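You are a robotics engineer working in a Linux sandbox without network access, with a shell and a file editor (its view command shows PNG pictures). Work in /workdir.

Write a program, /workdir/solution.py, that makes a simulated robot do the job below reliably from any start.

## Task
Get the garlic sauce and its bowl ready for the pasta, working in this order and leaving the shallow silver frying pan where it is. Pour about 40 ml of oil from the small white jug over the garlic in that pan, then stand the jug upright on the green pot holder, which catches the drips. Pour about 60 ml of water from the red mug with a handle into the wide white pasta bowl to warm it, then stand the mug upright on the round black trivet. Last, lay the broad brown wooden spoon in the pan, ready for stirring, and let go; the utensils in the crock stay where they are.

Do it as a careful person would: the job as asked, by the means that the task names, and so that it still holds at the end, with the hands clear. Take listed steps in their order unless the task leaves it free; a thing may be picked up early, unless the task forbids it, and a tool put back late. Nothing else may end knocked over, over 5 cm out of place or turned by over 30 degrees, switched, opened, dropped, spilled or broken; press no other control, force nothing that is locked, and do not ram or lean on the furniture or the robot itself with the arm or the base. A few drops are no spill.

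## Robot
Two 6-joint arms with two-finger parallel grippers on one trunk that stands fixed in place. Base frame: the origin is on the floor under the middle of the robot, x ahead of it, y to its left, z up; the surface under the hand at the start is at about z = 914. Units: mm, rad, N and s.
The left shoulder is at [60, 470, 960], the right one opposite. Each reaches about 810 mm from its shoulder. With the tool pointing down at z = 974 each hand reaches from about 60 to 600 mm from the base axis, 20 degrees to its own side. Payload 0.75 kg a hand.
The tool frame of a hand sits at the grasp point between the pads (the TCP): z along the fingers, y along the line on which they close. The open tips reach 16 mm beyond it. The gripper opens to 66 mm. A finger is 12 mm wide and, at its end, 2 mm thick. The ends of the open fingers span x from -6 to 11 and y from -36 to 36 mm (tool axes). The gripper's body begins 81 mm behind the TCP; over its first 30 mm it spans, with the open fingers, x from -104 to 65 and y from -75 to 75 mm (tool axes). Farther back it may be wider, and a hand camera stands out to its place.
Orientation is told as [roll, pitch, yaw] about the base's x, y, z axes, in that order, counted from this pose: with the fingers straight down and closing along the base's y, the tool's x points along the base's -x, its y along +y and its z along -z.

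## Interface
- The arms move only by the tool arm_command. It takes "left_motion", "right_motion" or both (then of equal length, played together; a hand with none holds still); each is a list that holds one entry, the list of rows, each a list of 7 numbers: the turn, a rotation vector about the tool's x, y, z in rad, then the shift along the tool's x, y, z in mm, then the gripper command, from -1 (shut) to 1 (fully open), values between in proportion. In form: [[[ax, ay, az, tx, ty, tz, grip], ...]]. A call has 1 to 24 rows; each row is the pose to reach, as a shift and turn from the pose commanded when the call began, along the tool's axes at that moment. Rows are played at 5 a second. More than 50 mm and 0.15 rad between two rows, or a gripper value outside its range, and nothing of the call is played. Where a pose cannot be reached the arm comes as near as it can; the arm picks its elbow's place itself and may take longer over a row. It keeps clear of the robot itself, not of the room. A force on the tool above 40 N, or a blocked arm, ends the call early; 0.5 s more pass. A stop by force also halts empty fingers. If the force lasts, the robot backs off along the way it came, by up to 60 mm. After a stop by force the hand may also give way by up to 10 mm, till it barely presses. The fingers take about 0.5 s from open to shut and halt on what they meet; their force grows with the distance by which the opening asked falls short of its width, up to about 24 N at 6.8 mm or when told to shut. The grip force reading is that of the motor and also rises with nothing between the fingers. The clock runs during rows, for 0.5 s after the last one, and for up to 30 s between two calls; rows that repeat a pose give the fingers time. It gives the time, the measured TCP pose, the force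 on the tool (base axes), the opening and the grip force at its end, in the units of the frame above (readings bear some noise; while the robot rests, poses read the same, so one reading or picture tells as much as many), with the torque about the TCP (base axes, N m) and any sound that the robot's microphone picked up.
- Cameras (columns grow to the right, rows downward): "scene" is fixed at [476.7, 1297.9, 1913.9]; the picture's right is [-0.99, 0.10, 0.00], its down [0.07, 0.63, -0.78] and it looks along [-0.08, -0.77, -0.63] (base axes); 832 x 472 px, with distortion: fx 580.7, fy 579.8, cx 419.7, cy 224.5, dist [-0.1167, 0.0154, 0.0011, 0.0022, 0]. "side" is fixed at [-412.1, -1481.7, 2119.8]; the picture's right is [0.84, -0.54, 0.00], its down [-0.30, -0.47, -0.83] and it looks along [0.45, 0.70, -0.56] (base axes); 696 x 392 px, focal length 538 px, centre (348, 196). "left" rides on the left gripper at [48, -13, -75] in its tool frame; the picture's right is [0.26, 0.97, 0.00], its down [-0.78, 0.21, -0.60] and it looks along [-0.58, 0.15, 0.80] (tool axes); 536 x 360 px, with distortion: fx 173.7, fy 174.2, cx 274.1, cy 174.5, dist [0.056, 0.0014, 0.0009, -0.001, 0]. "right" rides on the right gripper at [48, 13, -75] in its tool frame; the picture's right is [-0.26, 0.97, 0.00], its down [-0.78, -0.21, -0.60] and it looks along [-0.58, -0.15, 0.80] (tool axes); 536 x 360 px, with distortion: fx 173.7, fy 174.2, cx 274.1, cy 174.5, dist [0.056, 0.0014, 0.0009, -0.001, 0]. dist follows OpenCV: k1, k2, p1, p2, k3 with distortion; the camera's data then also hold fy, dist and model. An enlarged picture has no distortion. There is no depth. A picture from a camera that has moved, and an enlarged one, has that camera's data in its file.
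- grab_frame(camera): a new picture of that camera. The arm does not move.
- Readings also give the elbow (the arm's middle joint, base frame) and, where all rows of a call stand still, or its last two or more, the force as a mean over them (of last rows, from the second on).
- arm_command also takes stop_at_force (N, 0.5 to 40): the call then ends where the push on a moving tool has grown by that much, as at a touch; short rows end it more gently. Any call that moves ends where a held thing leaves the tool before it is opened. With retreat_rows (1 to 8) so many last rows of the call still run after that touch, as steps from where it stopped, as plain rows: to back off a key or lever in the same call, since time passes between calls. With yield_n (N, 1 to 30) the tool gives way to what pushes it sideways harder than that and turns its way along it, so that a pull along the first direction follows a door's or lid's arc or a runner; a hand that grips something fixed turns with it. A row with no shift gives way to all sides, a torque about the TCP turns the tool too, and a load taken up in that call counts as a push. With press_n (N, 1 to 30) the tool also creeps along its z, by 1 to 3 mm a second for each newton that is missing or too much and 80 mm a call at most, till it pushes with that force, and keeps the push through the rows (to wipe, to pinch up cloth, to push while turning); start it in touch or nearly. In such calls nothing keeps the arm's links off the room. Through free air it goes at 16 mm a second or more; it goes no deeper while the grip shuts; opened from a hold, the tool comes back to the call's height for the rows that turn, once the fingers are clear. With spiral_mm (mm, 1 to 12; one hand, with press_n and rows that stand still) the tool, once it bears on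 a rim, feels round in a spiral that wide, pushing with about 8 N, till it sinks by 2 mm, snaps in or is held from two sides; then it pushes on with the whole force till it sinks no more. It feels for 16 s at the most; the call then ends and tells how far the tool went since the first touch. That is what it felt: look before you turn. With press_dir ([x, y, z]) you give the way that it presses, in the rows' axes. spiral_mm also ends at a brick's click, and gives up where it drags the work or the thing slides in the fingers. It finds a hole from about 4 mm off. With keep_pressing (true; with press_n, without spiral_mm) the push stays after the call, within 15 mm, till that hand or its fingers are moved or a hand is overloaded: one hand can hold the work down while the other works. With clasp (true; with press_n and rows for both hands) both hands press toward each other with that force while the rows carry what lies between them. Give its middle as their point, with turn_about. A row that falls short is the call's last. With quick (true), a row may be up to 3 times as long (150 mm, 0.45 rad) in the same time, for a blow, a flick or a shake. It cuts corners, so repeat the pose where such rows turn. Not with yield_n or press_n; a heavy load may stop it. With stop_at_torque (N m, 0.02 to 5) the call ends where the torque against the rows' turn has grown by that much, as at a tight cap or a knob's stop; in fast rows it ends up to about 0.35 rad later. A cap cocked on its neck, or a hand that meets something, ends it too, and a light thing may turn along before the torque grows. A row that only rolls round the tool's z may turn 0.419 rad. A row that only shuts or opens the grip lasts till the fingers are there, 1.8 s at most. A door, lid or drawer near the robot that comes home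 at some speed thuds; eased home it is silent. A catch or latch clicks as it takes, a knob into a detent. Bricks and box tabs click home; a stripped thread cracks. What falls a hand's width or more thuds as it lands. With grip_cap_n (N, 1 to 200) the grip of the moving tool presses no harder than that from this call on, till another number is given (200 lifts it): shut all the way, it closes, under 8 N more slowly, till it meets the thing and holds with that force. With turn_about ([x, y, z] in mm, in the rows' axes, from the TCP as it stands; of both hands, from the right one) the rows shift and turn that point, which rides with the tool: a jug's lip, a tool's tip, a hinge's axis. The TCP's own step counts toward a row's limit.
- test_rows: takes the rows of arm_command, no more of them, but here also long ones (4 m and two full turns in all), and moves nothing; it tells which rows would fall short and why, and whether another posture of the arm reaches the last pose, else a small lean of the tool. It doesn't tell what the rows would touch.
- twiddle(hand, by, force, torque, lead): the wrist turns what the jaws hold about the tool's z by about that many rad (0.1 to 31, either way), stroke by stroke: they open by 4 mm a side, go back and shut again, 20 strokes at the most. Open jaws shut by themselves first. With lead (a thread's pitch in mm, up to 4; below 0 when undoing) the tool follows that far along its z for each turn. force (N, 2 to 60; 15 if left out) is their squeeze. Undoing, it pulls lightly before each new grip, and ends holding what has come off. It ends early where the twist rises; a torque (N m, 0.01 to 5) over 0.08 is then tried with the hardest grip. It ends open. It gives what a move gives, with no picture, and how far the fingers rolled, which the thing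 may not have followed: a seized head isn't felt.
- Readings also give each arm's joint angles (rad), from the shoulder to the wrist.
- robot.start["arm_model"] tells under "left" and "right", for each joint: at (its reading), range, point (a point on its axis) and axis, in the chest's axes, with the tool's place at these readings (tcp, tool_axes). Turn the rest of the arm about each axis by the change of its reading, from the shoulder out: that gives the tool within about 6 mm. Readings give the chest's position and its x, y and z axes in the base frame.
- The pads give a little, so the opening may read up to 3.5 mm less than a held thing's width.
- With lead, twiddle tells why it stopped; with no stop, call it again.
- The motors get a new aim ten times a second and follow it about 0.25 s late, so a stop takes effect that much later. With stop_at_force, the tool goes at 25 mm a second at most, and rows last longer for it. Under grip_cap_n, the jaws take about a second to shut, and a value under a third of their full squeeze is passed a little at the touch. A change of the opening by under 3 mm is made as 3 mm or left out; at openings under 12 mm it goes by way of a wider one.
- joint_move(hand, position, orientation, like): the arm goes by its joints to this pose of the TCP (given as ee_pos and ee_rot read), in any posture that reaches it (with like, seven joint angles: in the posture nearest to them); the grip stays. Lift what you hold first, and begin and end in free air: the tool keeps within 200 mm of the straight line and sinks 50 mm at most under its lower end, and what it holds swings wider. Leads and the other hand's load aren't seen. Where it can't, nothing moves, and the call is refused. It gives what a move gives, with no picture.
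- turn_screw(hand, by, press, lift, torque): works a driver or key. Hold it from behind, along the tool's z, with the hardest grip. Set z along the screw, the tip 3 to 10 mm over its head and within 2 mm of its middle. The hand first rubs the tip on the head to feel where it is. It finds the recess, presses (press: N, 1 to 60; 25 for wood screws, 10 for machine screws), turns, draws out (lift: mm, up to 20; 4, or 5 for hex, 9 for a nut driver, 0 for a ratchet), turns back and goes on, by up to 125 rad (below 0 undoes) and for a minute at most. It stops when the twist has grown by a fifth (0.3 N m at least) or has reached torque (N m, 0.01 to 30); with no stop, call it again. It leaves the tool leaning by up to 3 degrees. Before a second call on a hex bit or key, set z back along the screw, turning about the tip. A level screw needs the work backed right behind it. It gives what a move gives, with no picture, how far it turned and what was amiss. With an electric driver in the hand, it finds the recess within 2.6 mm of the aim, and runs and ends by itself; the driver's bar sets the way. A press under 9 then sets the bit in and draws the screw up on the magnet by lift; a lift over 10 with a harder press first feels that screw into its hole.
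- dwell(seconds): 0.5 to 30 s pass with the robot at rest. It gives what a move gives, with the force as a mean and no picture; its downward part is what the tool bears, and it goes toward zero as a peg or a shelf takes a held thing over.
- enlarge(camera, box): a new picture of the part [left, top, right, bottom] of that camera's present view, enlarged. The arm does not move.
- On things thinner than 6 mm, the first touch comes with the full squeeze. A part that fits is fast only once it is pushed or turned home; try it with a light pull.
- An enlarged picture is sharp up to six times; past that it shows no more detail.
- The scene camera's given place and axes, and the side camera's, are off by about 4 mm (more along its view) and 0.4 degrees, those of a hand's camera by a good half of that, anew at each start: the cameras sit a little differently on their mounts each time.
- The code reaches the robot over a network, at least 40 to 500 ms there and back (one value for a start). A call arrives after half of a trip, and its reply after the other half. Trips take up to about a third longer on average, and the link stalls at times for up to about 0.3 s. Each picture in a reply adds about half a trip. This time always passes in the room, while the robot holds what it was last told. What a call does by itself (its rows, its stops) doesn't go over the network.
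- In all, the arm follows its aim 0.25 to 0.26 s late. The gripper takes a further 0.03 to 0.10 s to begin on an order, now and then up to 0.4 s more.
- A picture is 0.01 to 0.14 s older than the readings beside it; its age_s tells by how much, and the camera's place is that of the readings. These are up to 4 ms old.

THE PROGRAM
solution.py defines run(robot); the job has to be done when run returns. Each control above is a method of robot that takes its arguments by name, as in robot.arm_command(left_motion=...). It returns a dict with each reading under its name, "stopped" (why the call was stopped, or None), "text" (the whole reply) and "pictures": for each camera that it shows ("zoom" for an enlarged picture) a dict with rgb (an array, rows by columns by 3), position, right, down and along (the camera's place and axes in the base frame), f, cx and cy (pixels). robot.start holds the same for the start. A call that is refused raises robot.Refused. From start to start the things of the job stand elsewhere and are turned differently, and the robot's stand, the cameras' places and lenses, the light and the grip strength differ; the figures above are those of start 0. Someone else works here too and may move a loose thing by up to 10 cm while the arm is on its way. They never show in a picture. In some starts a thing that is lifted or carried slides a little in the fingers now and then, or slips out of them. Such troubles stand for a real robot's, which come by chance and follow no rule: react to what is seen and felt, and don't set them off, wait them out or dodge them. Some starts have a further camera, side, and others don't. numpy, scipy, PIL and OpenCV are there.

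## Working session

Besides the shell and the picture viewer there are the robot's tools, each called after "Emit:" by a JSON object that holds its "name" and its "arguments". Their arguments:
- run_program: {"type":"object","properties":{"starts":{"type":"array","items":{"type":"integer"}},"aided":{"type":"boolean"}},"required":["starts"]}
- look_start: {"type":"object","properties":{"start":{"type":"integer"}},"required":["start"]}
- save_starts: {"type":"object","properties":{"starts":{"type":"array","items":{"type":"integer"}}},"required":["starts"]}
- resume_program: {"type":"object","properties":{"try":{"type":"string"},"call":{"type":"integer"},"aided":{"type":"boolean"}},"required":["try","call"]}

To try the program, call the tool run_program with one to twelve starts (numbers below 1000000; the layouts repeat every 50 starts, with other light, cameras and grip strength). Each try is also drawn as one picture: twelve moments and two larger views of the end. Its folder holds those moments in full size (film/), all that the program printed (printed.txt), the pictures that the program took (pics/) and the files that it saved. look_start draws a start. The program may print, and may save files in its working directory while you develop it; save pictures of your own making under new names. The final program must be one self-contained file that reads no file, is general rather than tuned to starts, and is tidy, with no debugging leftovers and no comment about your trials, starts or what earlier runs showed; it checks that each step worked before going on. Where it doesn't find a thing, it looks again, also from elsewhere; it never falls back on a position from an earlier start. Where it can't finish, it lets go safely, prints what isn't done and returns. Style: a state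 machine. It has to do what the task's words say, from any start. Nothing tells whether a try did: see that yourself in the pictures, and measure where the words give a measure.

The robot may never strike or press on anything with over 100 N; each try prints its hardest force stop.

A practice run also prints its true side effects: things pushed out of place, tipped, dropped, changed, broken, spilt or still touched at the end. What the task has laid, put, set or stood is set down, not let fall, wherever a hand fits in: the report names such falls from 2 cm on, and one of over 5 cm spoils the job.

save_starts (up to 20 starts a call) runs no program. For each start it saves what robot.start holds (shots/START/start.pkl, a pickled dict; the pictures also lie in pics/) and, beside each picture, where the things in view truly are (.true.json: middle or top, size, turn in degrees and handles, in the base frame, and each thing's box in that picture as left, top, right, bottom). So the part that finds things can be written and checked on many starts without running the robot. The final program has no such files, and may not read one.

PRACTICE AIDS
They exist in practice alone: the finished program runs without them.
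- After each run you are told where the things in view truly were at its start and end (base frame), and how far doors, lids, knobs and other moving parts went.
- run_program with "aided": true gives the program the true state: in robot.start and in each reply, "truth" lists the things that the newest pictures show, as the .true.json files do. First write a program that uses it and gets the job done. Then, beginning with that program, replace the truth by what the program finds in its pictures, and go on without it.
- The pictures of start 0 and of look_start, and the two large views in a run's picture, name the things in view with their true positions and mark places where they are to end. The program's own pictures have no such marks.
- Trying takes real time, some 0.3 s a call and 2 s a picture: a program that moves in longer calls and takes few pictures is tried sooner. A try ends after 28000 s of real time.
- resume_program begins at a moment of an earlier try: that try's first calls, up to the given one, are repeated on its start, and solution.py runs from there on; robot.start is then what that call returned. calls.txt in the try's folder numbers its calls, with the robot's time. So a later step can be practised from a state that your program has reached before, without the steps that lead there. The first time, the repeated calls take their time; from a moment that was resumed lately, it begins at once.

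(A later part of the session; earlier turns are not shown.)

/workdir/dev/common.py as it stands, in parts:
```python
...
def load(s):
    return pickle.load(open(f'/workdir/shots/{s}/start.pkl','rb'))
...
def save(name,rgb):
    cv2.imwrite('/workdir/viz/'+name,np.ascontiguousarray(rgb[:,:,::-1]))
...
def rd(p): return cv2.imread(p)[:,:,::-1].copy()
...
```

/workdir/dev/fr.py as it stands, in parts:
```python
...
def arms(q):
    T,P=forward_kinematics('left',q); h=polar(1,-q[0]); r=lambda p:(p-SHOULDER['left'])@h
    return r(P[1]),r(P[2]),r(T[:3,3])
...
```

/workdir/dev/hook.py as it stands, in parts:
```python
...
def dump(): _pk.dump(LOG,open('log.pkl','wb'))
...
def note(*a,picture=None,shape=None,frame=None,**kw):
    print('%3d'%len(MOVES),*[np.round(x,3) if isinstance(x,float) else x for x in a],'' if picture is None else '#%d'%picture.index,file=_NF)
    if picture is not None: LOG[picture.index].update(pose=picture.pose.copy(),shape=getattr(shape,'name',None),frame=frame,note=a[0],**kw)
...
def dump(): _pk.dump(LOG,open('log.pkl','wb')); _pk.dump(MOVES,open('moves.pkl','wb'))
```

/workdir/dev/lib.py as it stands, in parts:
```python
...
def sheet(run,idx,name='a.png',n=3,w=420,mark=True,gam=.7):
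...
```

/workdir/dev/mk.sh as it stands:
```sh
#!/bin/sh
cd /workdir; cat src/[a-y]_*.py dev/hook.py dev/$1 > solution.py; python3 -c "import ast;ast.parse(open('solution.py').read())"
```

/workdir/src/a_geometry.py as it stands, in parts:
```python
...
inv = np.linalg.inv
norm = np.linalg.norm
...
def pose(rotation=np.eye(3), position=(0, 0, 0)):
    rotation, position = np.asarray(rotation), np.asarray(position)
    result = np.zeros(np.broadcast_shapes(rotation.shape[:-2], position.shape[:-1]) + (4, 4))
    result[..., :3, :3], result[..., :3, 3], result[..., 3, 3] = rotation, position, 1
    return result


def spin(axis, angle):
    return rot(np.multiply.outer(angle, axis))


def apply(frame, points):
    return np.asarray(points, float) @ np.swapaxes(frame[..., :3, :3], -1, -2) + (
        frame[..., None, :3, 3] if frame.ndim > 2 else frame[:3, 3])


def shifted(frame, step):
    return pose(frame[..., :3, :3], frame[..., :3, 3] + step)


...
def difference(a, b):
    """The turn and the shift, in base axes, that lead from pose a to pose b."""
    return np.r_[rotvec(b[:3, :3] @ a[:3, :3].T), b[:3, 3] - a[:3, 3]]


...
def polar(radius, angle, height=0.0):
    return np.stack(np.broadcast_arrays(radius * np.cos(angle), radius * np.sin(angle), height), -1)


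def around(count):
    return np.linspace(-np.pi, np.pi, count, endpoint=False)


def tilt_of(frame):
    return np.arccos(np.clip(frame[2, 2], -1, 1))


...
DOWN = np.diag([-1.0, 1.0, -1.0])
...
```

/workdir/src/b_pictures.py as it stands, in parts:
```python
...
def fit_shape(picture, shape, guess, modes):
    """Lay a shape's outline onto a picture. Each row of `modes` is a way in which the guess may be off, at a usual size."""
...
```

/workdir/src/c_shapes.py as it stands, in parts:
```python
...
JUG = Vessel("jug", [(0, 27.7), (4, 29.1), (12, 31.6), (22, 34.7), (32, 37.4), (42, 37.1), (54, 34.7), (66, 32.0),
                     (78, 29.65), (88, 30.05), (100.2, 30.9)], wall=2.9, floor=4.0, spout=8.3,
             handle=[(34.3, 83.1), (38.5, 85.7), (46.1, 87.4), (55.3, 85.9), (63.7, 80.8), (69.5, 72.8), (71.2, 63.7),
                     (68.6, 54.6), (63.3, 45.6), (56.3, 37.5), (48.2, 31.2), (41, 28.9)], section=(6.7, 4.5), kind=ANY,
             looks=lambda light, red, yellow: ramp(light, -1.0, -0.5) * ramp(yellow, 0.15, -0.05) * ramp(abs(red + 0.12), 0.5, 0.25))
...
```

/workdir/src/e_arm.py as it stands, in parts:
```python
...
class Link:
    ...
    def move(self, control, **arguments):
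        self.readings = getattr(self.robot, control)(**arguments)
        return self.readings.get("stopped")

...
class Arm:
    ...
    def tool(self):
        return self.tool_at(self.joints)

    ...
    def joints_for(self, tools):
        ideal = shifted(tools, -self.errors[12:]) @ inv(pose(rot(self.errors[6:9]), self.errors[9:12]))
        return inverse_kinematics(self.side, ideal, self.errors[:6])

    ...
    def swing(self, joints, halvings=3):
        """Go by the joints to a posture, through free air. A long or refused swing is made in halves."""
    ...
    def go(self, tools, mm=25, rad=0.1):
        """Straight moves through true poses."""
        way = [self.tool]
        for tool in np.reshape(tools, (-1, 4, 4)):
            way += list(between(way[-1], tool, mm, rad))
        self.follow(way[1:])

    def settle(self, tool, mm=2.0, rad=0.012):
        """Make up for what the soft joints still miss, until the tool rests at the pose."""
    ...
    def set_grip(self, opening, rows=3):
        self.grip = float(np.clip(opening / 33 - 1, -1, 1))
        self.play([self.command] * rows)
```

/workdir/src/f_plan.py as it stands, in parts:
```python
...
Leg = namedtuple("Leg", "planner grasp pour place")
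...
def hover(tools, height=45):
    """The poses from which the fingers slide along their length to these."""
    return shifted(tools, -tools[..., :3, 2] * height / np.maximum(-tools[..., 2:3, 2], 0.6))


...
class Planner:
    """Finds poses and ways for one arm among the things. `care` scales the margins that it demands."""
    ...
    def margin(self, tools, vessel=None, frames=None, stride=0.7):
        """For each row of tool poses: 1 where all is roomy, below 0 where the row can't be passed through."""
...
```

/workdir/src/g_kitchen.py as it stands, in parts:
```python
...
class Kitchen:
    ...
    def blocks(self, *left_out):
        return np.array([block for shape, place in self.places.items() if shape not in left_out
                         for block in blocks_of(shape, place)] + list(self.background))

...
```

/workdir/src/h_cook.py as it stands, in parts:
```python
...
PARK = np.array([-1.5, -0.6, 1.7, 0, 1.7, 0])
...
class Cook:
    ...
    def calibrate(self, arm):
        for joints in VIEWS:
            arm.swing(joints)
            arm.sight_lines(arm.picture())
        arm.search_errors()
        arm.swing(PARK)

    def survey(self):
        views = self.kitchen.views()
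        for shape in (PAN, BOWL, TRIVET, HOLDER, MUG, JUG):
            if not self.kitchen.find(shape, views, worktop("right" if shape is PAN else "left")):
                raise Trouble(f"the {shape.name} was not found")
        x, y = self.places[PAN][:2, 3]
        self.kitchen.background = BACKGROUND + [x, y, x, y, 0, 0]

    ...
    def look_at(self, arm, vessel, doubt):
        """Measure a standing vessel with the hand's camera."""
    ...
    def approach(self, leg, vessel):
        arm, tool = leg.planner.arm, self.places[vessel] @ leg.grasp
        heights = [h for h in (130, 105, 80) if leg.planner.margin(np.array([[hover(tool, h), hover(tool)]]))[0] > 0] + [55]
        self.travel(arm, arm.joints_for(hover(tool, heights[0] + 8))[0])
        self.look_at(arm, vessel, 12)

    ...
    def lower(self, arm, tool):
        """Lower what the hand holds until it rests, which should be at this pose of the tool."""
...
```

View /workdir/viz/a.png

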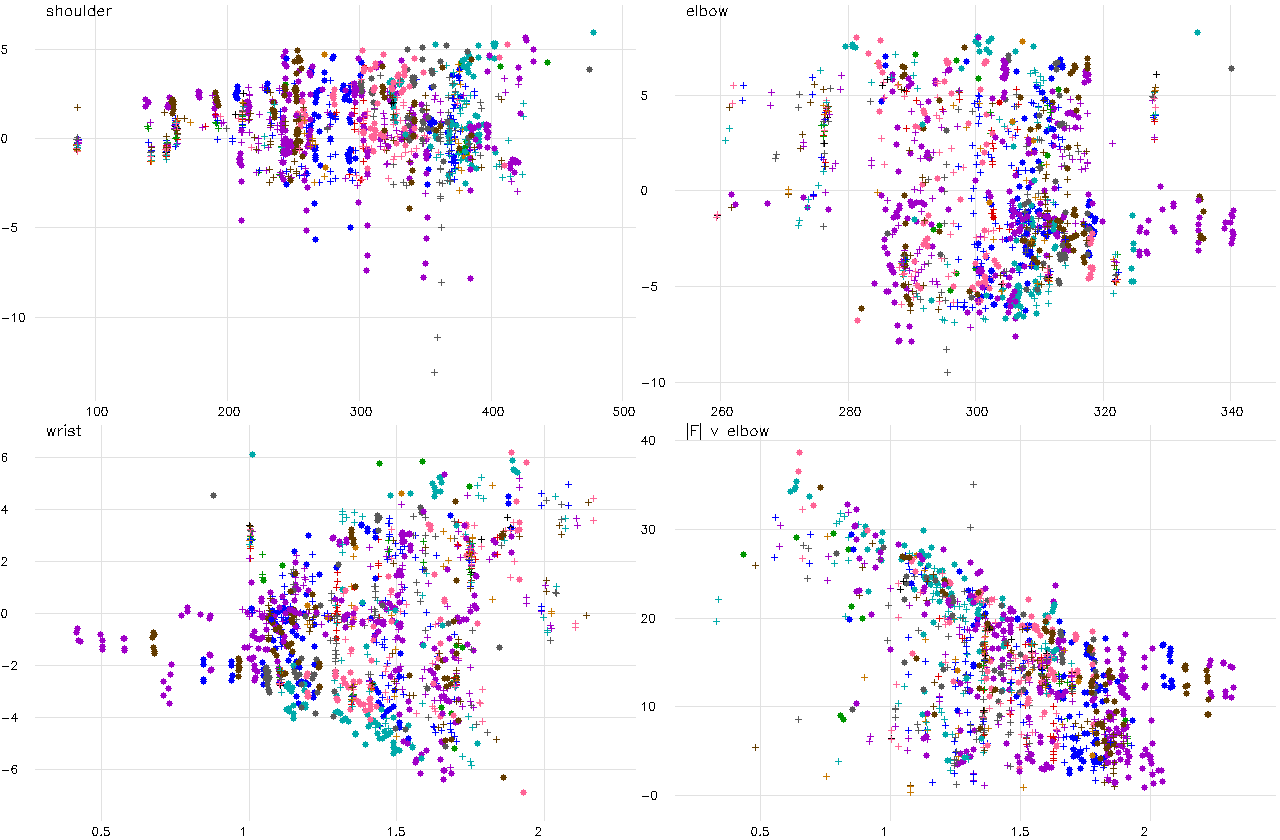

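```bash
cd /workdir && export OMP_NUM_THREADS=1; cat > dev/e10.py <<'E'
def neck_grip(vessel, azimuth, lean, flip):
    """The tool's pose, in the vessel's axes, with a finger on each side of the neck."""
    frame = pose(spin(Z, azimuth) @ spin(Y, -lean) @ DOWN @ spin(Z, np.pi * flip), (vessel.height - 19) * Z)
    return frame @ pose(position=(10 / np.cos(lean) - 16) * Z)
def run2(robot):
    c=Cook(robot); c.arms['right'].swing(PARK); a=c.arms['left']; c.calibrate(a)
    c.survey(); P=c.places; v=JUG
    pl=Planner(a,c.kitchen.blocks(v))
    best=max(((pl.margin(np.array([[hover(P[v]@g),P[v]@g]]))[0]-abs(a.joints_for(P[v]@g)[0][5])*.01,az,f) for az in (0,) for f in (0,1) for g in [neck_grip(v,az,0.3,f)]))
    note(best); G=neck_grip(v,best[1],.3,best[2]); leg=Leg(pl,G,None,P[v].copy())
    c.approach(leg,v); seen=P[v]
    for height,aside in ((50,26),(0,26),(0,0)):
        for _ in range(3 if aside else 1):
            goal=lambda: hover(seen@shifted(G,-aside*polar(1,best[1])),height)
            a.go(goal(),mm=10); a.settle(goal(),1.2); seen=c.look_at(a,v,4); miss=difference(a.tool,goal()); note('miss',miss*[57,57,57,1,1,1])
            if norm(miss[3:])<1.5+height/30: break
    a.set_grip(0,5); note('gap',a.gap); a.load=v,inv(a.tool)@seen
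    def feel():
        (vessel, in_tool), tool = a.load, a.tool
        picture = a.picture(); fit=fit_shape(picture,v,tool@in_tool,np.diag([.04,.04,.04,2,2,2])); a.load=v,inv(tool)@fit.pose
        note('feel %.2f'%fit.support,difference(G,inv(a.load[1]))*[57,57,57,1,1,1],'gap',a.gap,'tilt',np.degrees(tilt_of(fit.pose)),picture=picture,shape=v,frame=fit.pose)
    feel(); a.go(shifted(a.tool,20*Z),mm=5); feel()
    up=shifted(P[v],90*Z); a.go(up@G,mm=12); feel()
    note('zoom',picture=a.picture(apply(a.tool@a.load[1],polar(33,around(12),60))),shape=v,frame=a.tool@a.load[1])
    for k in range(2):
        T=up@pose(spin(Y,-0.8),80*Z)@pose(position=-80*Z)
        a.go(T@G,rad=.07); feel(); c.link.move('dwell',seconds=5); feel(); c.link.move('dwell',seconds=10); feel()
        a.go(up@G,rad=.07); feel()
    a.load=None; a.set_grip(66,5); c.link.move('dwell',seconds=2); a.picture()
E
dev/mk.sh e10.py
```

```text
(no output)
```

Emit:
{"name": "run_program", "arguments": {"starts": [8,9], "aided": true}}

```text
start 8: the program crashed; ended at 0 s after 0 calls; force stops 0; side effects: none; picture: runs/022_start8/film.png
truly, at the start (base frame, mm): milk jug middle [357.0, 199.0, 964.0], turned 0.0 degrees; frying pan middle [429.0, -142.0, 978.0], turned -118.0 degrees; pot holder middle [390.0, 384.0, 920.0], turned 88.0 degrees; mug middle [564.0, 188.0, 961.0], turned 171.0 degrees; pasta bowl middle [433.0, 637.0, 936.0], turned 12.0 degrees; trivet middle [610.0, 380.0, 923.0], turned -90.0 degrees; wooden spoon middle [588.0, -444.0, 943.0], turned -90.0 degrees; burner grate middle [472.0, -488.0, 922.0], turned -90.0 degrees; front right burner knob middle [303.0, -469.0, 838.0], turned to 0.0 degrees (shut 0.0, open 165.0); back right burner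 knob middle [303.0, -569.0, 838.0], turned to 0.0 degrees (shut 0.0, open 165.0); oven knob middle [303.0, -267.0, 838.0], turned to 0.0 degrees (shut 0.0, open 265.0); back left burner knob middle [303.0, 35.0, 838.0], turned to 0.0 degrees (shut 0.0, open 165.0); stock pot lid middle [699.0, -488.0, 1094.0], turned 0.0 degrees; burner grate middle [472.0, -50.0, 922.0], turned -90.0 degrees; stock pot middle [699.0, -488.0, 1003.0], turned 0.0 degrees; front left burner knob middle [303.0, -65.0, 838.0], turned to 0.0 degrees (shut 0.0, open 165.0)
truly, at the end (base frame, mm): milk jug middle [357.0, 199.0, 964.0], turned 0.0 degrees; frying pan middle [429.0, -142.0, 978.0], turned -118.0 degrees; pot holder middle [390.0, 384.0, 920.0], turned 88.0 degrees; mug middle [564.0, 188.0, 961.0], turned 171.0 degrees; pasta bowl middle [433.0, 637.0, 936.0], turned 12.0 degrees; trivet middle [610.0, 380.0, 923.0], turned -90.0 degrees; wooden spoon middle [588.0, -444.0, 943.0], turned -90.0 degrees; burner grate middle [472.0, -488.0, 922.0], turned -90.0 degrees; front right burner knob middle [303.0, -469.0, 838.0], turned to 0.0 degrees (shut 0.0, open 165.0); back right burner knob middle [303.0, -569.0, 838.0], turned to 0.0 degrees (shut 0.0, open 165.0); oven knob middle [303.0, -267.0, 838.0], turned to 0.0 degrees (shut 0.0, open 265.0); back left burner knob middle [303.0, 35.0, 838.0], turned to 0.0 degrees (shut 0.0, open 165.0); stock pot lid middle [699.0, -488.0, 1094.0], turned 0.0 degrees; burner grate middle [472.0, -50.0, 922.0], turned -90.0 degrees; stock pot middle [699.0, -488.0, 1003.0], turned 0.0 degrees; front left burner knob middle [303.0, -65.0, 838.0], turned to 0.0 degrees (shut 0.0, open 165.0)
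truly, parts that move: front right burner knob turns from 0 (shut) to 165 (open) degrees: 0 at the start, 0 to 0 on the way, 0 at the end; back right burner knob turns from 0 (shut) to 165 (open) degrees: 0 at the start, 0 to 0 on the way, 0 at the end; oven knob turns from 0 (shut) to 265 (open) degrees: 0 at the start, 0 to 0 on the way, 0 at the end; back left burner knob turns from 0 (shut) to 165 (open) degrees: 0 at the start, 0 to 0 on the way, 0 at the end; front left burner knob turns from 0 (shut) to 165 (open) degrees: 0 at the start, 0 to 0 on the way, 0 at the end
Traceback (most recent call last):
KeyError: 'run'

start 9: the program crashed; ended at 0 s after 0 calls; force stops 0; side effects: none; picture: runs/022_start9/film.png
truly, at the start (base frame, mm): milk jug middle [353.0, 206.0, 964.0], turned -22.0 degrees; frying pan middle [379.0, -142.0, 978.0], turned -118.0 degrees; pot holder middle [360.0, 380.0, 920.0], turned -90.0 degrees; mug middle [554.0, 222.0, 961.0], turned -3.0 degrees; pasta bowl middle [367.0, 651.0, 936.0], turned 163.0 degrees; trivet middle [560.0, 380.0, 923.0], turned -90.0 degrees; wooden spoon middle [538.0, -444.0, 943.0], turned -90.0 degrees; burner grate middle [422.0, -488.0, 922.0], turned -90.0 degrees; front right burner knob middle [253.0, -469.0, 838.0], turned to 0.0 degrees (shut 0.0, open 165.0); back right burner knob middle [253.0, -569.0, 838.0], turned to 0.0 degrees (shut 0.0, open 165.0); stock pot lid middle [649.0, -488.0, 1094.0], turned 0.0 degrees; oven knob middle [253.0, -267.0, 838.0], turned to 0.0 degrees (shut 0.0, open 265.0); stock pot middle [649.0, -488.0, 1003.0], turned 0.0 degrees; burner grate middle [646.0, -488.0, 922.0], turned 90.0 degrees; back left burner knob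 middle [253.0, 35.0, 838.0], turned to 0.0 degrees (shut 0.0, open 165.0); spoon rest middle [661.0, -298.0, 930.0], turned -1.0 degrees
truly, at the end (base frame, mm): milk jug middle [353.0, 206.0, 964.0], turned -22.0 degrees; frying pan middle [379.0, -142.0, 978.0], turned -118.0 degrees; pot holder middle [360.0, 380.0, 920.0], turned -90.0 degrees; mug middle [554.0, 222.0, 961.0], turned -3.0 degrees; pasta bowl middle [367.0, 651.0, 936.0], turned 163.0 degrees; trivet middle [560.0, 380.0, 923.0], turned -90.0 degrees; wooden spoon middle [538.0, -444.0, 943.0], turned -90.0 degrees; burner grate middle [422.0, -488.0, 922.0], turned -90.0 degrees; front right burner knob middle [253.0, -469.0, 838.0], turned to 0.0 degrees (shut 0.0, open 165.0); back right burner knob middle [253.0, -569.0, 838.0], turned to 0.0 degrees (shut 0.0, open 165.0); stock pot lid middle [649.0, -488.0, 1094.0], turned 0.0 degrees; oven knob middle [253.0, -267.0, 838.0], turned to 0.0 degrees (shut 0.0, open 265.0); stock pot middle [649.0, -488.0, 1003.0], turned 0.0 degrees; burner grate middle [646.0, -488.0, 922.0], turned 90.0 degrees; back left burner knob middle [253.0, 35.0, 838.0], turned to 0.0 degrees (shut 0.0, open 165.0); spoon rest middle [661.0, -298.0, 930.0], turned -1.0 degrees
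truly, parts that move: front right burner knob turns from 0 (shut) to 165 (open) degrees: 0 at the start, 0 to 0 on the way, 0 at the end; back right burner knob turns from 0 (shut) to 165 (open) degrees: 0 at the start, 0 to 0 on the way, 0 at the end; oven knob turns from 0 (shut) to 265 (open) degrees: 0 at the start, 0 to 0 on the way, 0 at the end; back left burner knob turns from 0 (shut) to 165 (open) degrees: 0 at the start, 0 to 0 on the way, 0 at the end
Traceback (most recent call last):
KeyError: 'run'
```

```bash
cd /workdir && cat >> dev/hook.py <<'E'
def run(robot):
    try: run2(robot)
    except Exception:
        import traceback; traceback.print_exc(limit=-2,file=__import__('sys').stdout)
    dump()
E
cat > dev/chk.py <<'E'
import symtable,builtins,sys,ast
src=open(sys.argv[1]).read(); top=symtable.symtable(src,'s','exec')
names={s.get_name() for s in top.get_symbols() if s.is_assigned() or s.is_imported() or s.is_namespace()}|set(dir(builtins))
used=set()
def walk(t):
    for s in t.get_symbols():
        if s.is_referenced() and (s.is_global() or t is top):
            used.add(s.get_name())
            if s.get_name() not in names: print('undefined',s.get_name(),'in',t.get_name())
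    for c in t.get_children(): walk(c)
walk(top)
if 'run' not in names: print('no run')
if len(sys.argv)>2:
    print('unused',names-set(dir(builtins))-used)
    tree=ast.parse(src); attrs={n.attr for n in ast.walk(tree) if isinstance(n,ast.Attribute) and isinstance(n.ctx,ast.Load)}
    print('unused methods',{f.name for c in tree.body if isinstance(c,ast.ClassDef) for f in c.body if isinstance(f,ast.FunctionDef)}-attrs)
    print('unused attrs',{n.attr for n in ast.walk(tree) if isinstance(n,ast.Attribute) and isinstance(n.ctx,ast.Store)}-attrs)
E
cat > dev/mk.sh <<'E'
#!/bin/sh
cd /workdir; cat src/[a-y]_*.py dev/hook.py dev/$1 > solution.py; python3 dev/chk.py solution.py
E
dev/mk.sh e10.py
```

```text
(no output)
```

Emit:
{"name": "run_program", "arguments": {"starts": [8], "aided": true}}

```text
start 8: the program ran to its end; ended at 128 s after 58 calls; force stops 0; side effects: milk jug broken; spilled 98 ml or g; milk jug was dropped, not set down; something was spilt; picture: runs/023_start8/film.png
truly, at the start (base frame, mm): milk jug middle [357.0, 199.0, 964.0], turned 0.0 degrees; frying pan middle [429.0, -142.0, 978.0], turned -118.0 degrees; pot holder middle [390.0, 384.0, 920.0], turned 88.0 degrees; mug middle [564.0, 188.0, 961.0], turned 171.0 degrees; pasta bowl middle [433.0, 637.0, 936.0], turned 12.0 degrees; trivet middle [610.0, 380.0, 923.0], turned -90.0 degrees; wooden spoon middle [588.0, -444.0, 943.0], turned -90.0 degrees; burner grate middle [472.0, -488.0, 922.0], turned -90.0 degrees; front right burner knob middle [303.0, -469.0, 838.0], turned to 0.0 degrees (shut 0.0, open 165.0); back right burner knob middle [303.0, -569.0, 838.0], turned to 0.0 degrees (shut 0.0, open 165.0); oven knob middle [303.0,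 -267.0, 838.0], turned to 0.0 degrees (shut 0.0, open 265.0); back left burner knob middle [303.0, 35.0, 838.0], turned to 0.0 degrees (shut 0.0, open 165.0); stock pot lid middle [699.0, -488.0, 1094.0], turned 0.0 degrees; burner grate middle [472.0, -50.0, 922.0], turned -90.0 degrees; stock pot middle [699.0, -488.0, 1003.0], turned 0.0 degrees; front left burner knob middle [303.0, -65.0, 838.0], turned to 0.0 degrees (shut 0.0, open 165.0)
truly, at the end (base frame, mm): milk jug middle [7258.0, -23071.0, -59975.0], turned 116.0 degrees; frying pan middle [429.0, -142.0, 978.0], turned -118.0 degrees; pot holder middle [390.0, 384.0, 920.0], turned 88.0 degrees; mug middle [564.0, 188.0, 961.0], turned 171.0 degrees; pasta bowl middle [433.0, 637.0, 936.0], turned 12.0 degrees; trivet middle [610.0, 380.0, 923.0], turned -90.0 degrees; wooden spoon middle [588.0, -444.0, 943.0], turned -90.0 degrees; back left burner knob middle [303.0, 35.0, 838.0], turned to 0.0 degrees (shut 0.0, open 165.0); burner grate middle [472.0, -50.0, 922.0], turned -90.0 degrees; garlic dish middle [720.0, 200.0, 937.0], turned -90.0 degrees; back right burner knob middle [303.0, -569.0, 838.0], turned to 0.0 degrees (shut 0.0, open 165.0)
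truly, parts that move: front right burner knob turns from 0 (shut) to 165 (open) degrees: 0 at the start, 0 to 0 on the way, 0 at the end; back right burner knob turns from 0 (shut) to 165 (open) degrees: 0 at the start, 0 to 0 on the way, 0 at the end; oven knob turns from 0 (shut) to 265 (open) degrees: 0 at the start, 0 to 0 on the way, 0 at the end; back left burner knob turns from 0 (shut) to 165 (open) degrees: 0 at the start, 0 to 0 on the way, 0 at the end; front left burner knob turns from 0 (shut) to 165 (open) degrees: 0 at the start, 0 to 0 on the way, 0 at the end; top drawer slides from 0 (shut) to 575 (open) mm: 0 at the start, 0 to 0 on the way, 0 at the end
```

```bash
cd /workdir && export OMP_NUM_THREADS=1; sed -n '9,200p' runs/023_start8/notes.txt | cut -c1-150
```

```text
  9 (np.float64(0.9912211342688566), 0, 0) 
 11 look jug support 0.55 shift [ 0.07  0.9  -0.54 -6.25  4.02  1.01] #11
 12 look jug support 0.57 shift [ 0.08 -0.08  0.25  0.04 -0.38  1.5 ] #12
 12 miss [ 0.16 -0.12  0.6   0.53 -0.6   0.49] 
 14 look jug support 0.57 shift [ 0.07 -0.07 -0.1  -0.09 -0.17  0.58] #13
 14 miss [-0.08 -0.43 -0.32  0.71 -0.14  0.4 ] 
 17 look jug support 0.49 shift [-0.14 -0.08 -0.62 -0.3   0.15  0.32] #14
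 17 miss [-0.48  0.2  -0.36 -0.61  0.8   0.67] 
 18 gap 61.3 
 18 feel 0.50 [ 1.27 -0.05  1.07  0.84 -2.29 -0.84] gap 61.3 tilt 0.93 #15
 19 feel 0.48 [ 1.24 -0.02  1.57  0.98 -2.24 -0.9 ] gap 61.3 tilt 1.097 #16
 20 feel 0.44 [ 0.03 -0.26  1.36  0.43 -1.52  3.44] gap 59.6 tilt 0.626 #17
 20 zoom #18
 21 feel 0.40 [-0.09 -0.48  0.85 -0.49 -1.92  3.47] gap 59.6 tilt 44.4 #19
 22 feel 0.42 [-0.12 -0.24  0.9  -0.26 -1.88  3.71] gap 59.6 tilt 44.806 #20
 23 feel 0.41 [ 0.04 -0.43  0.47 -0.42 -2.29  3.97] gap 59.6 tilt 44.707 #21
 24 feel 0.45 [-0.05 -0.67  0.81  0.22 -1.43  4.26] gap 59.6 tilt 0.869 #22
 25 feel 0.41 [-0.19 -0.73 -0.01 -0.2  -2.37  4.67] gap 59.6 tilt 44.104 #23
 26 feel 0.42 [-0.14 -0.73 -0.29 -0.81 -1.86  4.14] gap 59.6 tilt 44.201 #24
 27 feel 0.40 [-0.02 -0.69 -0.55 -0.93 -2.25  4.05] gap 59.6 tilt 44.3 #25
 28 feel 0.45 [ 0.   -0.95 -0.65 -0.12 -1.67  4.47] gap 59.6 tilt 1.21 #26
```

```bash
cd /workdir && export OMP_NUM_THREADS=1; cat > dev/t12.py <<'E'
from lib import *
sheet('023*',[12,13,14,17,18,19],n=3,w=520)
E
python3 dev/t12.py
```

```text
(no output)
```

View /workdir/viz/a.png

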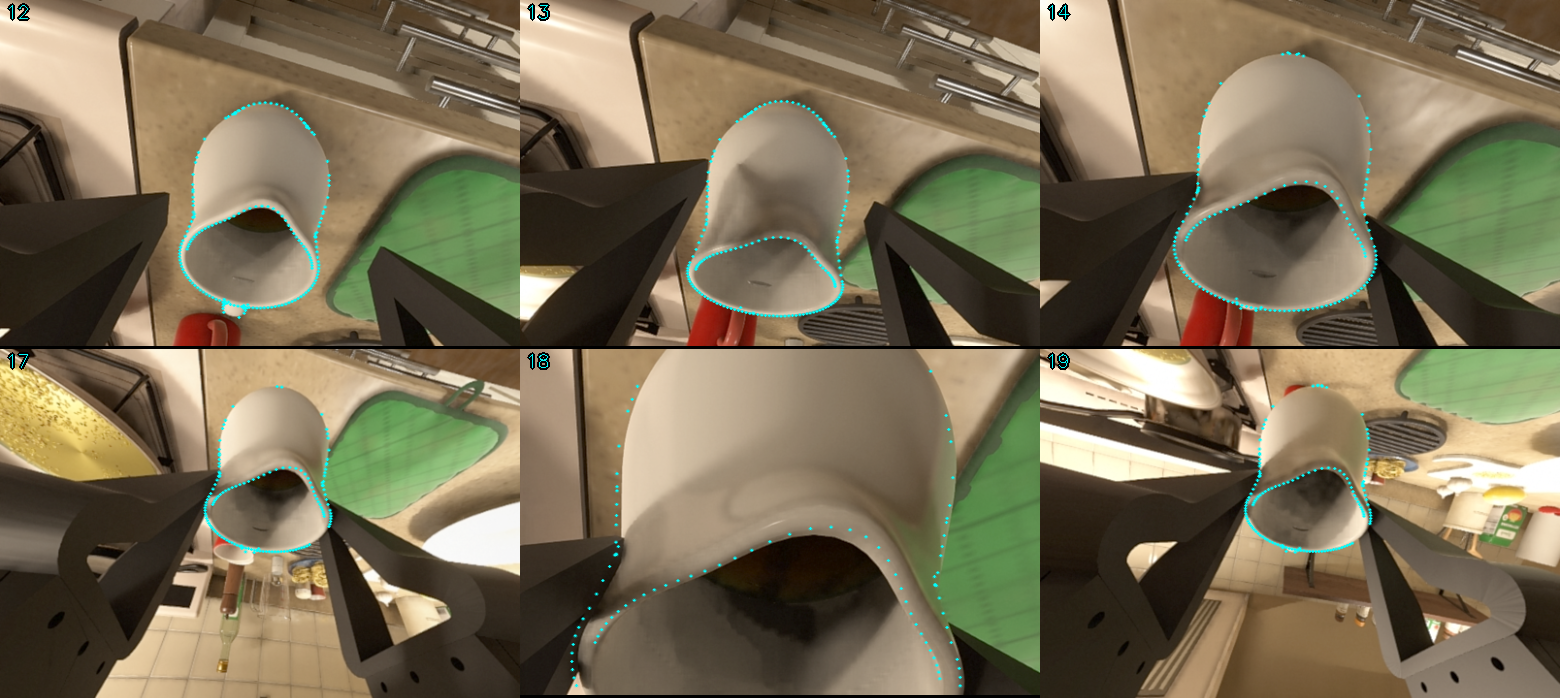

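```bash
cd /workdir && python3 - <<'E'
s=open('dev/e10.py').read()
s=s.replace("for f in (0,1) for g","for f in (1,) for g").replace("a.load=None; a.set_grip(66,5); c.link.move('dwell',seconds=2); a.picture()",
"a.go(shifted(up,50*Z)@G,mm=14); feel(); a.go(shifted(P[v],20*Z)@G,mm=12); feel(); c.lower(a,P[v]@inv(a.load[1])); a.load=None; a.set_grip(66,5); a.go(shifted(a.tool,-26*P[v][:3,0]),mm=8); a.go(hover(a.tool,60),mm=10); c.look_at(a,v,6)")
s=s.replace("for k in range(2):","for k in range(1):").replace("-0.8","-0.9")
open('dev/e10.py','w').write(s)
E
dev/mk.sh e10.py
```

```text
(no output)
```

Emit:
{"name": "run_program", "arguments": {"starts": [9,14], "aided": true}}

```text
start 9: the program ran to its end; ended at 99 s after 64 calls; force stops 0; side effects: milk jug tipped; spilled 78 ml or g; something was spilt; picture: runs/024_start9/film.png
truly, at the start (base frame, mm): milk jug middle [353.0, 206.0, 964.0], turned -22.0 degrees; frying pan middle [379.0, -142.0, 978.0], turned -118.0 degrees; pot holder middle [360.0, 380.0, 920.0], turned -90.0 degrees; mug middle [554.0, 222.0, 961.0], turned -3.0 degrees; pasta bowl middle [367.0, 651.0, 936.0], turned 163.0 degrees; trivet middle [560.0, 380.0, 923.0], turned -90.0 degrees; wooden spoon middle [538.0, -444.0, 943.0], turned -90.0 degrees; burner grate middle [422.0, -488.0, 922.0], turned -90.0 degrees; front right burner knob middle [253.0, -469.0, 838.0], turned to 0.0 degrees (shut 0.0, open 165.0); back right burner knob middle [253.0, -569.0, 838.0], turned to 0.0 degrees (shut 0.0, open 165.0); stock pot lid middle [649.0, -488.0, 1094.0], turned 0.0 degrees; oven knob middle [253.0, -267.0, 838.0], turned to 0.0 degrees (shut 0.0, open 265.0); stock pot middle [649.0, -488.0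, 1003.0], turned 0.0 degrees; burner grate middle [646.0, -488.0, 922.0], turned 90.0 degrees; back left burner knob middle [253.0, 35.0, 838.0], turned to 0.0 degrees (shut 0.0, open 165.0); spoon rest middle [661.0, -298.0, 930.0], turned -1.0 degrees
truly, at the end (base frame, mm): milk jug middle [326.0, 157.0, 943.0], turned 29.0 degrees; frying pan middle [379.0, -142.0, 978.0], turned -118.0 degrees; pot holder middle [360.0, 380.0, 920.0], turned -90.0 degrees; mug middle [554.0, 222.0, 961.0], turned -3.0 degrees; pasta bowl middle [367.0, 651.0, 936.0], turned 163.0 degrees; trivet middle [560.0, 380.0, 923.0], turned -90.0 degrees; wooden spoon middle [538.0, -444.0, 943.0], turned -90.0 degrees; back left burner knob middle [253.0, 35.0, 838.0], turned to 0.0 degrees (shut 0.0, open 165.0); burner grate middle [422.0, -50.0, 922.0], turned -90.0 degrees; front left burner knob middle [253.0, -65.0, 838.0], turned to 0.0 degrees (shut 0.0, open 165.0); garlic dish middle [670.0, 200.0, 937.0], turned -90.0 degrees; back right burner knob middle [253.0, -569.0, 838.0], turned to 0.0 degrees (shut 0.0, open 165.0); top drawer middle [552.0, 421.0, 785.0], slid to 0.0 (shut 0.0, open 575.0); salt shaker middle [720.0, 325.0, 958.0], turned -90.0 degrees; front right burner knob middle [253.0, -469.0, 838.0], turned to 0.0 degrees (shut 0.0, open 165.0)
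truly, parts that move: front right burner knob turns from 0 (shut) to 165 (open) degrees: 0 at the start, 0 to 0 on the way, 0 at the end; back right burner knob turns from 0 (shut) to 165 (open) degrees: 0 at the start, 0 to 0 on the way, 0 at the end; oven knob turns from 0 (shut) to 265 (open) degrees: 0 at the start, 0 to 0 on the way, 0 at the end; back left burner knob turns from 0 (shut) to 165 (open) degrees: 0 at the start, 0 to 0 on the way, 0 at the end; front left burner knob turns from 0 (shut) to 165 (open) degrees: 0 at the start, 0 to 0 on the way, 0 at the end; top drawer slides from 0 (shut) to 575 (open) mm: 0 at the start, 0 to 0 on the way, 0 at the end
Traceback (most recent call last):
  File "solution.py", line 1321, in run2
    a.go(shifted(up,50*Z)@G,mm=14); feel(); a.go(shifted(P[v],20*Z)@G,mm=12); feel(); c.lower(a,P[v]@inv(a.load[1])); a.load=None; a.set_grip(66,5); a.go(shifted(a.tool,-26*P[v][:3,0]),mm=8); a.go(hover(a.tool,60),mm=10); c.look_at(a,v,6)
                                                                                                                                                                                                                              ~~~~~~~~~^^^^^^^
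  File "solution.py", line 1173, in look_at
    raise Trouble(f"the {vessel.name} is not where it was")
<run_path>.Trouble: the jug is not where it was

start 14: the program ran to its end; ended at 118 s after 69 calls; force stops 0; side effects: milk jug tipped; spilled 87 ml or g; something was spilt; picture: runs/024_start14/film.png
truly, at the start (base frame, mm): milk jug middle [400.0, 132.0, 964.0], turned -90.0 degrees; frying pan middle [429.0, -192.0, 978.0], turned -118.0 degrees; pot holder middle [410.0, 330.0, 920.0], turned -90.0 degrees; mug middle [584.0, 159.0, 961.0], turned 7.0 degrees; pasta bowl middle [427.0, 592.0, 936.0], turned -162.0 degrees; trivet middle [610.0, 330.0, 923.0], turned -90.0 degrees; wooden spoon middle [588.0, -494.0, 943.0], turned -90.0 degrees; burner grate middle [472.0, -538.0, 922.0], turned -90.0 degrees; front right burner knob middle [303.0, -519.0, 838.0], turned to 0.0 degrees (shut 0.0, open 165.0); back right burner knob middle [303.0, -619.0, 838.0], turned to 0.0 degrees (shut 0.0, open 165.0); oven knob middle [303.0, -317.0, 838.0], turned to 0.0 degrees (shut 0.0, open 265.0); stock pot lid middle [699.0, -538.0, 1094.0], turned 0.0 degrees; back left burner knob middle [303.0, -15.0, 838.0], turned to 0.0 degrees (shut 0.0, open 165.0); stock pot middle [699.0, -538.0, 1003.0], turned 0.0 degrees
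truly, at the end (base frame, mm): milk jug middle [345.0, 136.0, 946.0], turned -36.0 degrees; frying pan middle [429.0, -192.0, 978.0], turned -118.0 degrees; pot holder middle [410.0, 330.0, 920.0], turned -90.0 degrees; mug middle [584.0, 159.0, 961.0], turned 7.0 degrees; pasta bowl middle [427.0, 592.0, 936.0], turned -162.0 degrees; trivet middle [610.0, 330.0, 923.0], turned -90.0 degrees; wooden spoon middle [588.0, -494.0, 943.0], turned -90.0 degrees; back left burner knob middle [303.0, -15.0, 838.0], turned to 0.0 degrees (shut 0.0, open 165.0); burner grate middle [472.0, -100.0, 922.0], turned -90.0 degrees; garlic dish middle [720.0, 150.0, 937.0], turned -90.0 degrees; front left burner knob middle [303.0, -115.0, 838.0], turned to 0.0 degrees (shut 0.0, open 165.0); salt shaker middle [770.0, 275.0, 958.0], turned -90.0 degrees; cast iron griddle middle [699.0, -48.0, 1027.0], turned 120.0 degrees; pepper mill middle [820.0, 150.0, 1004.0], turned -90.0 degrees; front right burner knob middle [303.0, -519.0, 838.0], turned to 0.0 degrees (shut 0.0, open 165.0); burner grate middle [696.0, -100.0, 922.0], turned 90.0 degrees
truly, parts that move: front right burner knob turns from 0 (shut) to 165 (open) degrees: 0 at the start, 0 to 0 on the way, 0 at the end; back right burner knob turns from 0 (shut) to 165 (open) degrees: 0 at the start, 0 to 0 on the way, 0 at the end; oven knob turns from 0 (shut) to 265 (open) degrees: 0 at the start, 0 to 0 on the way, 0 at the end; back left burner knob turns from 0 (shut) to 165 (open) degrees: 0 at the start, 0 to 0 on the way, 0 at the end; top drawer slides from 0 (shut) to 575 (open) mm: 0 at the start, 0 to 0 on the way, 0 at the end; front left burner knob turns from 0 (shut) to 165 (open) degrees: 0 at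 the start, 0 to 0 on the way, 0 at the end
Traceback (most recent call last):
  File "solution.py", line 1321, in run2
    a.go(shifted(up,50*Z)@G,mm=14); feel(); a.go(shifted(P[v],20*Z)@G,mm=12); feel(); c.lower(a,P[v]@inv(a.load[1])); a.load=None; a.set_grip(66,5); a.go(shifted(a.tool,-26*P[v][:3,0]),mm=8); a.go(hover(a.tool,60),mm=10); c.look_at(a,v,6)
                                                                                                                                                                                                                              ~~~~~~~~~^^^^^^^
  File "solution.py", line 1173, in look_at
    raise Trouble(f"the {vessel.name} is not where it was")
<run_path>.Trouble: the jug is not where it was
```

```bash
cd /workdir && export OMP_NUM_THREADS=1; for s in 9 14; do grep -v -e found -e examine runs/024_start$s/notes.txt | cut -c1-150; done
```

```text
  9 (np.float64(0.9737848122356362), 0, 1) 
 11 look jug support 0.44 shift [  0.5   -0.07  -0.2    9.29 -10.87  -6.17] #12
 15 look jug support 0.55 shift [-0.03 -0.05  0.83 -1.79 -0.06  3.44] #13
 15 miss [ 0.43  0.06  0.69 -2.12  0.61  0.17] 
 16 look jug support 0.60 shift [0.02 0.06 0.27 0.22 1.01 2.68] #14
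 16 miss [ 0.24  0.09  0.24  0.63 -0.1   1.26] 
 17 look jug support 0.51 shift [-0.06  0.22 -0.28 -0.05 -0.59  1.21] #15
 17 miss [-0.02  0.07 -0.17 -0.3  -0.16 -0.33] 
 18 gap 60.0 
 18 feel 0.47 [ 0.71  0.18  0.16  0.57 -2.28  0.11] gap 60.0 tilt 0.792 #16
 19 feel 0.48 [ 0.53  0.14  0.19  0.25 -2.04 -0.28] gap 60.0 tilt 0.942 #17
 20 feel 0.44 [ 0.42  0.35  0.29  0.77 -2.17  0.11] gap 60.0 tilt 0.25 #18
 20 zoom #19
 21 feel 0.26 [ 1.64 -1.   -0.72 -1.8  -2.7   0.68] gap 58.1 tilt 49.599 #20
 22 feel 0.30 [ 1.16 -1.1  -3.02 -2.28 -3.3   1.19] gap 58.1 tilt 49.749 #21
 23 feel 0.28 [ 0.86 -0.94 -4.17 -2.55 -2.77  1.17] gap 58.1 tilt 49.959 #22
 24 feel 0.27 [ 0.39 -0.58 -6.29 -1.89 -2.45  1.78] gap 58.1 tilt 0.71 #23
 25 feel 0.31 [-0.43  0.55 -6.79 -1.1  -1.35  2.19] gap 58.1 tilt 0.533 #24
 26 feel 0.35 [-0.5   1.01 -7.31 -1.15 -1.97  2.88] gap 58.1 tilt 1.174 #25
 28 lower -7 [-0.79  0.02  5.59] [-0.3, 1.4, 2.9] 
 29 lower -4 [-0.29 -0.12  3.52] [-5.2, 7.9, -2.2] 
 30 lower -1 [ 0.28  0.4  -0.06] [-1.2, -1.4, 3.3] 
 31 lower 2 [ 0.61  0.33 -1.48] [0.2, 1.1, 7.9] 
 32 lower 5 [ 1.56 -0.39 -2.24] [2.7, -1.4, 8.8] 
 33 lower 8 [ 2.98 -1.31 -3.36] [5.0, -4.2, 11.3] 
 37 look jug support 0.14 shift [-0.13  0.05  0.29  6.38 17.26  2.55] #26
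  9 (np.float64(0.9786606041710776), 0, 1) 
 11 look jug support 0.53 shift [  0.79  -0.31  -0.14  -5.96 -10.05   3.44] #11
 15 look jug support 0.57 shift [ 0.04 -0.01  0.24  0.14 -0.61  1.15] #12
 15 miss [ 0.4   0.22  0.14 -0.21  0.49  0.2 ] 
 17 look jug support 0.59 shift [ 0.03 -0.03 -0.02 -0.28  0.06  0.04] #13
 17 miss [ 0.19  0.   -0.18 -0.91  0.25 -1.51] 
 18 look jug support 0.58 shift [ 0.02  0.01  0.43  0.21 -0.17  0.08] #14
 18 miss [-0.09  0.42  0.47 -0.28  0.15 -0.45] 
 22 look jug support 0.52 shift [-0.08 -0.04 -0.49 -0.08 -0.12 -0.4 ] #15
 22 miss [ 0.01 -0.14 -0.31 -0.32 -0.94  0.64] 
 23 gap 58.9 
 23 feel 0.53 [-0.12 -0.29  0.1  -0.47  0.24  0.35] gap 58.9 tilt 0.383 #16
 24 feel 0.50 [-0.01 -0.24  0.12 -0.5   0.08 -0.28] gap 58.9 tilt 0.965 #17
 25 feel 0.54 [-0.03 -0.34  0.05 -0.8   0.35 -0.1 ] gap 58.9 tilt 0.865 #18
 25 zoom #19
 26 feel 0.30 [ 0.47 -0.18 -1.48 -0.55 -0.64  0.27] gap 58.4 tilt 50.194 #20
 27 feel 0.31 [ 1.08  0.05 -1.07 -0.33 -0.36  0.3 ] gap 58.4 tilt 50.702 #21
 28 feel 0.31 [ 0.57 -0.34 -2.63 -0.81 -0.19  0.4 ] gap 58.4 tilt 50.171 #22
 29 feel 0.33 [ 0.69  0.11 -1.19  0.16  0.54  0.26] gap 58.4 tilt 0.6 #23
 30 feel 0.36 [ 1.5  -0.51 -1.87 -0.5   0.06 -0.14] gap 58.4 tilt 1.739 #24
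 31 feel 0.32 [ 1.84 -0.04 -1.08  0.07  1.    1.4 ] gap 58.4 tilt 1.55 #25
 33 lower -7 [0.77 0.4  7.65] [9.1, -7.2, 2.3] 
 34 lower -4 [0.48 0.03 2.52] [2.5, -2.1, 4.7] 
 35 lower -1 [0.48 0.33 0.04] [1.4, -2.5, 3.5] 
 36 lower 2 [ 0.57  0.16 -1.94] [5.0, -4.7, 7.8] 
 37 lower 5 [ 0.2  -1.25 -2.59] [-0.2, 0.7, 7.3] 
 38 lower 8 [ 0.52 -3.73 -3.76] [6.6, -8.0, 13.8] 
 42 look jug support 0.09 shift [  0.11  -0.18   2.12 -16.31  -6.85   1.63] #26
```

```bash
cd /workdir && export OMP_NUM_THREADS=1; cat > dev/t12.py <<'E'
from lib import *
sheet('024_start9',[18,19,20,25],n=4,w=400); a=rd('/workdir/viz/a.png')
sheet('024_start14',[18,19,20,25],n=4,w=400); save('a.png',np.vstack([a,rd('/workdir/viz/a.png')]))
E
python3 dev/t12.py
```

```text
(no output)
```

View /workdir/viz/a.png

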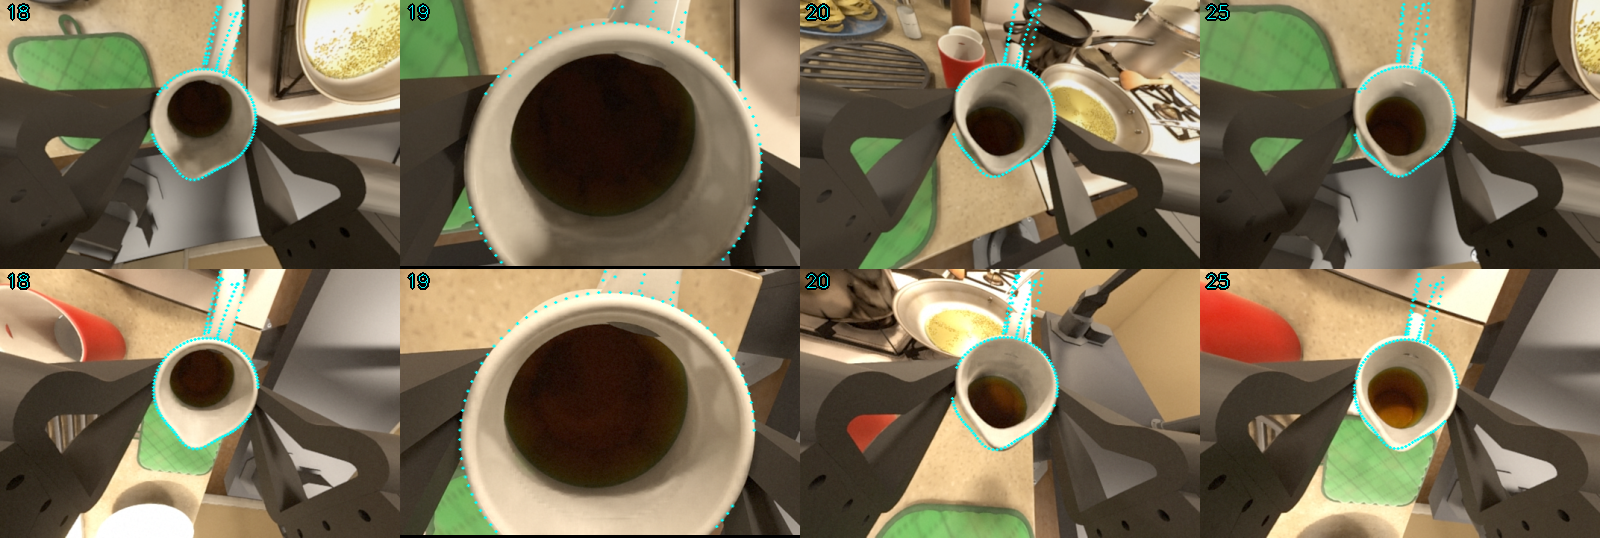

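```bash
cd /workdir && export OMP_NUM_THREADS=1; cat > dev/t12.py <<'E'
from lib import *
R=[]
for s in (12,15,3):
    sheet(f'021_start{s}',[13,14,16,17],n=4,w=400); R.append(rd('/workdir/viz/a.png'))
save('a.png',np.vstack(R))
E
python3 dev/t12.py
```

```text
(no output)
```

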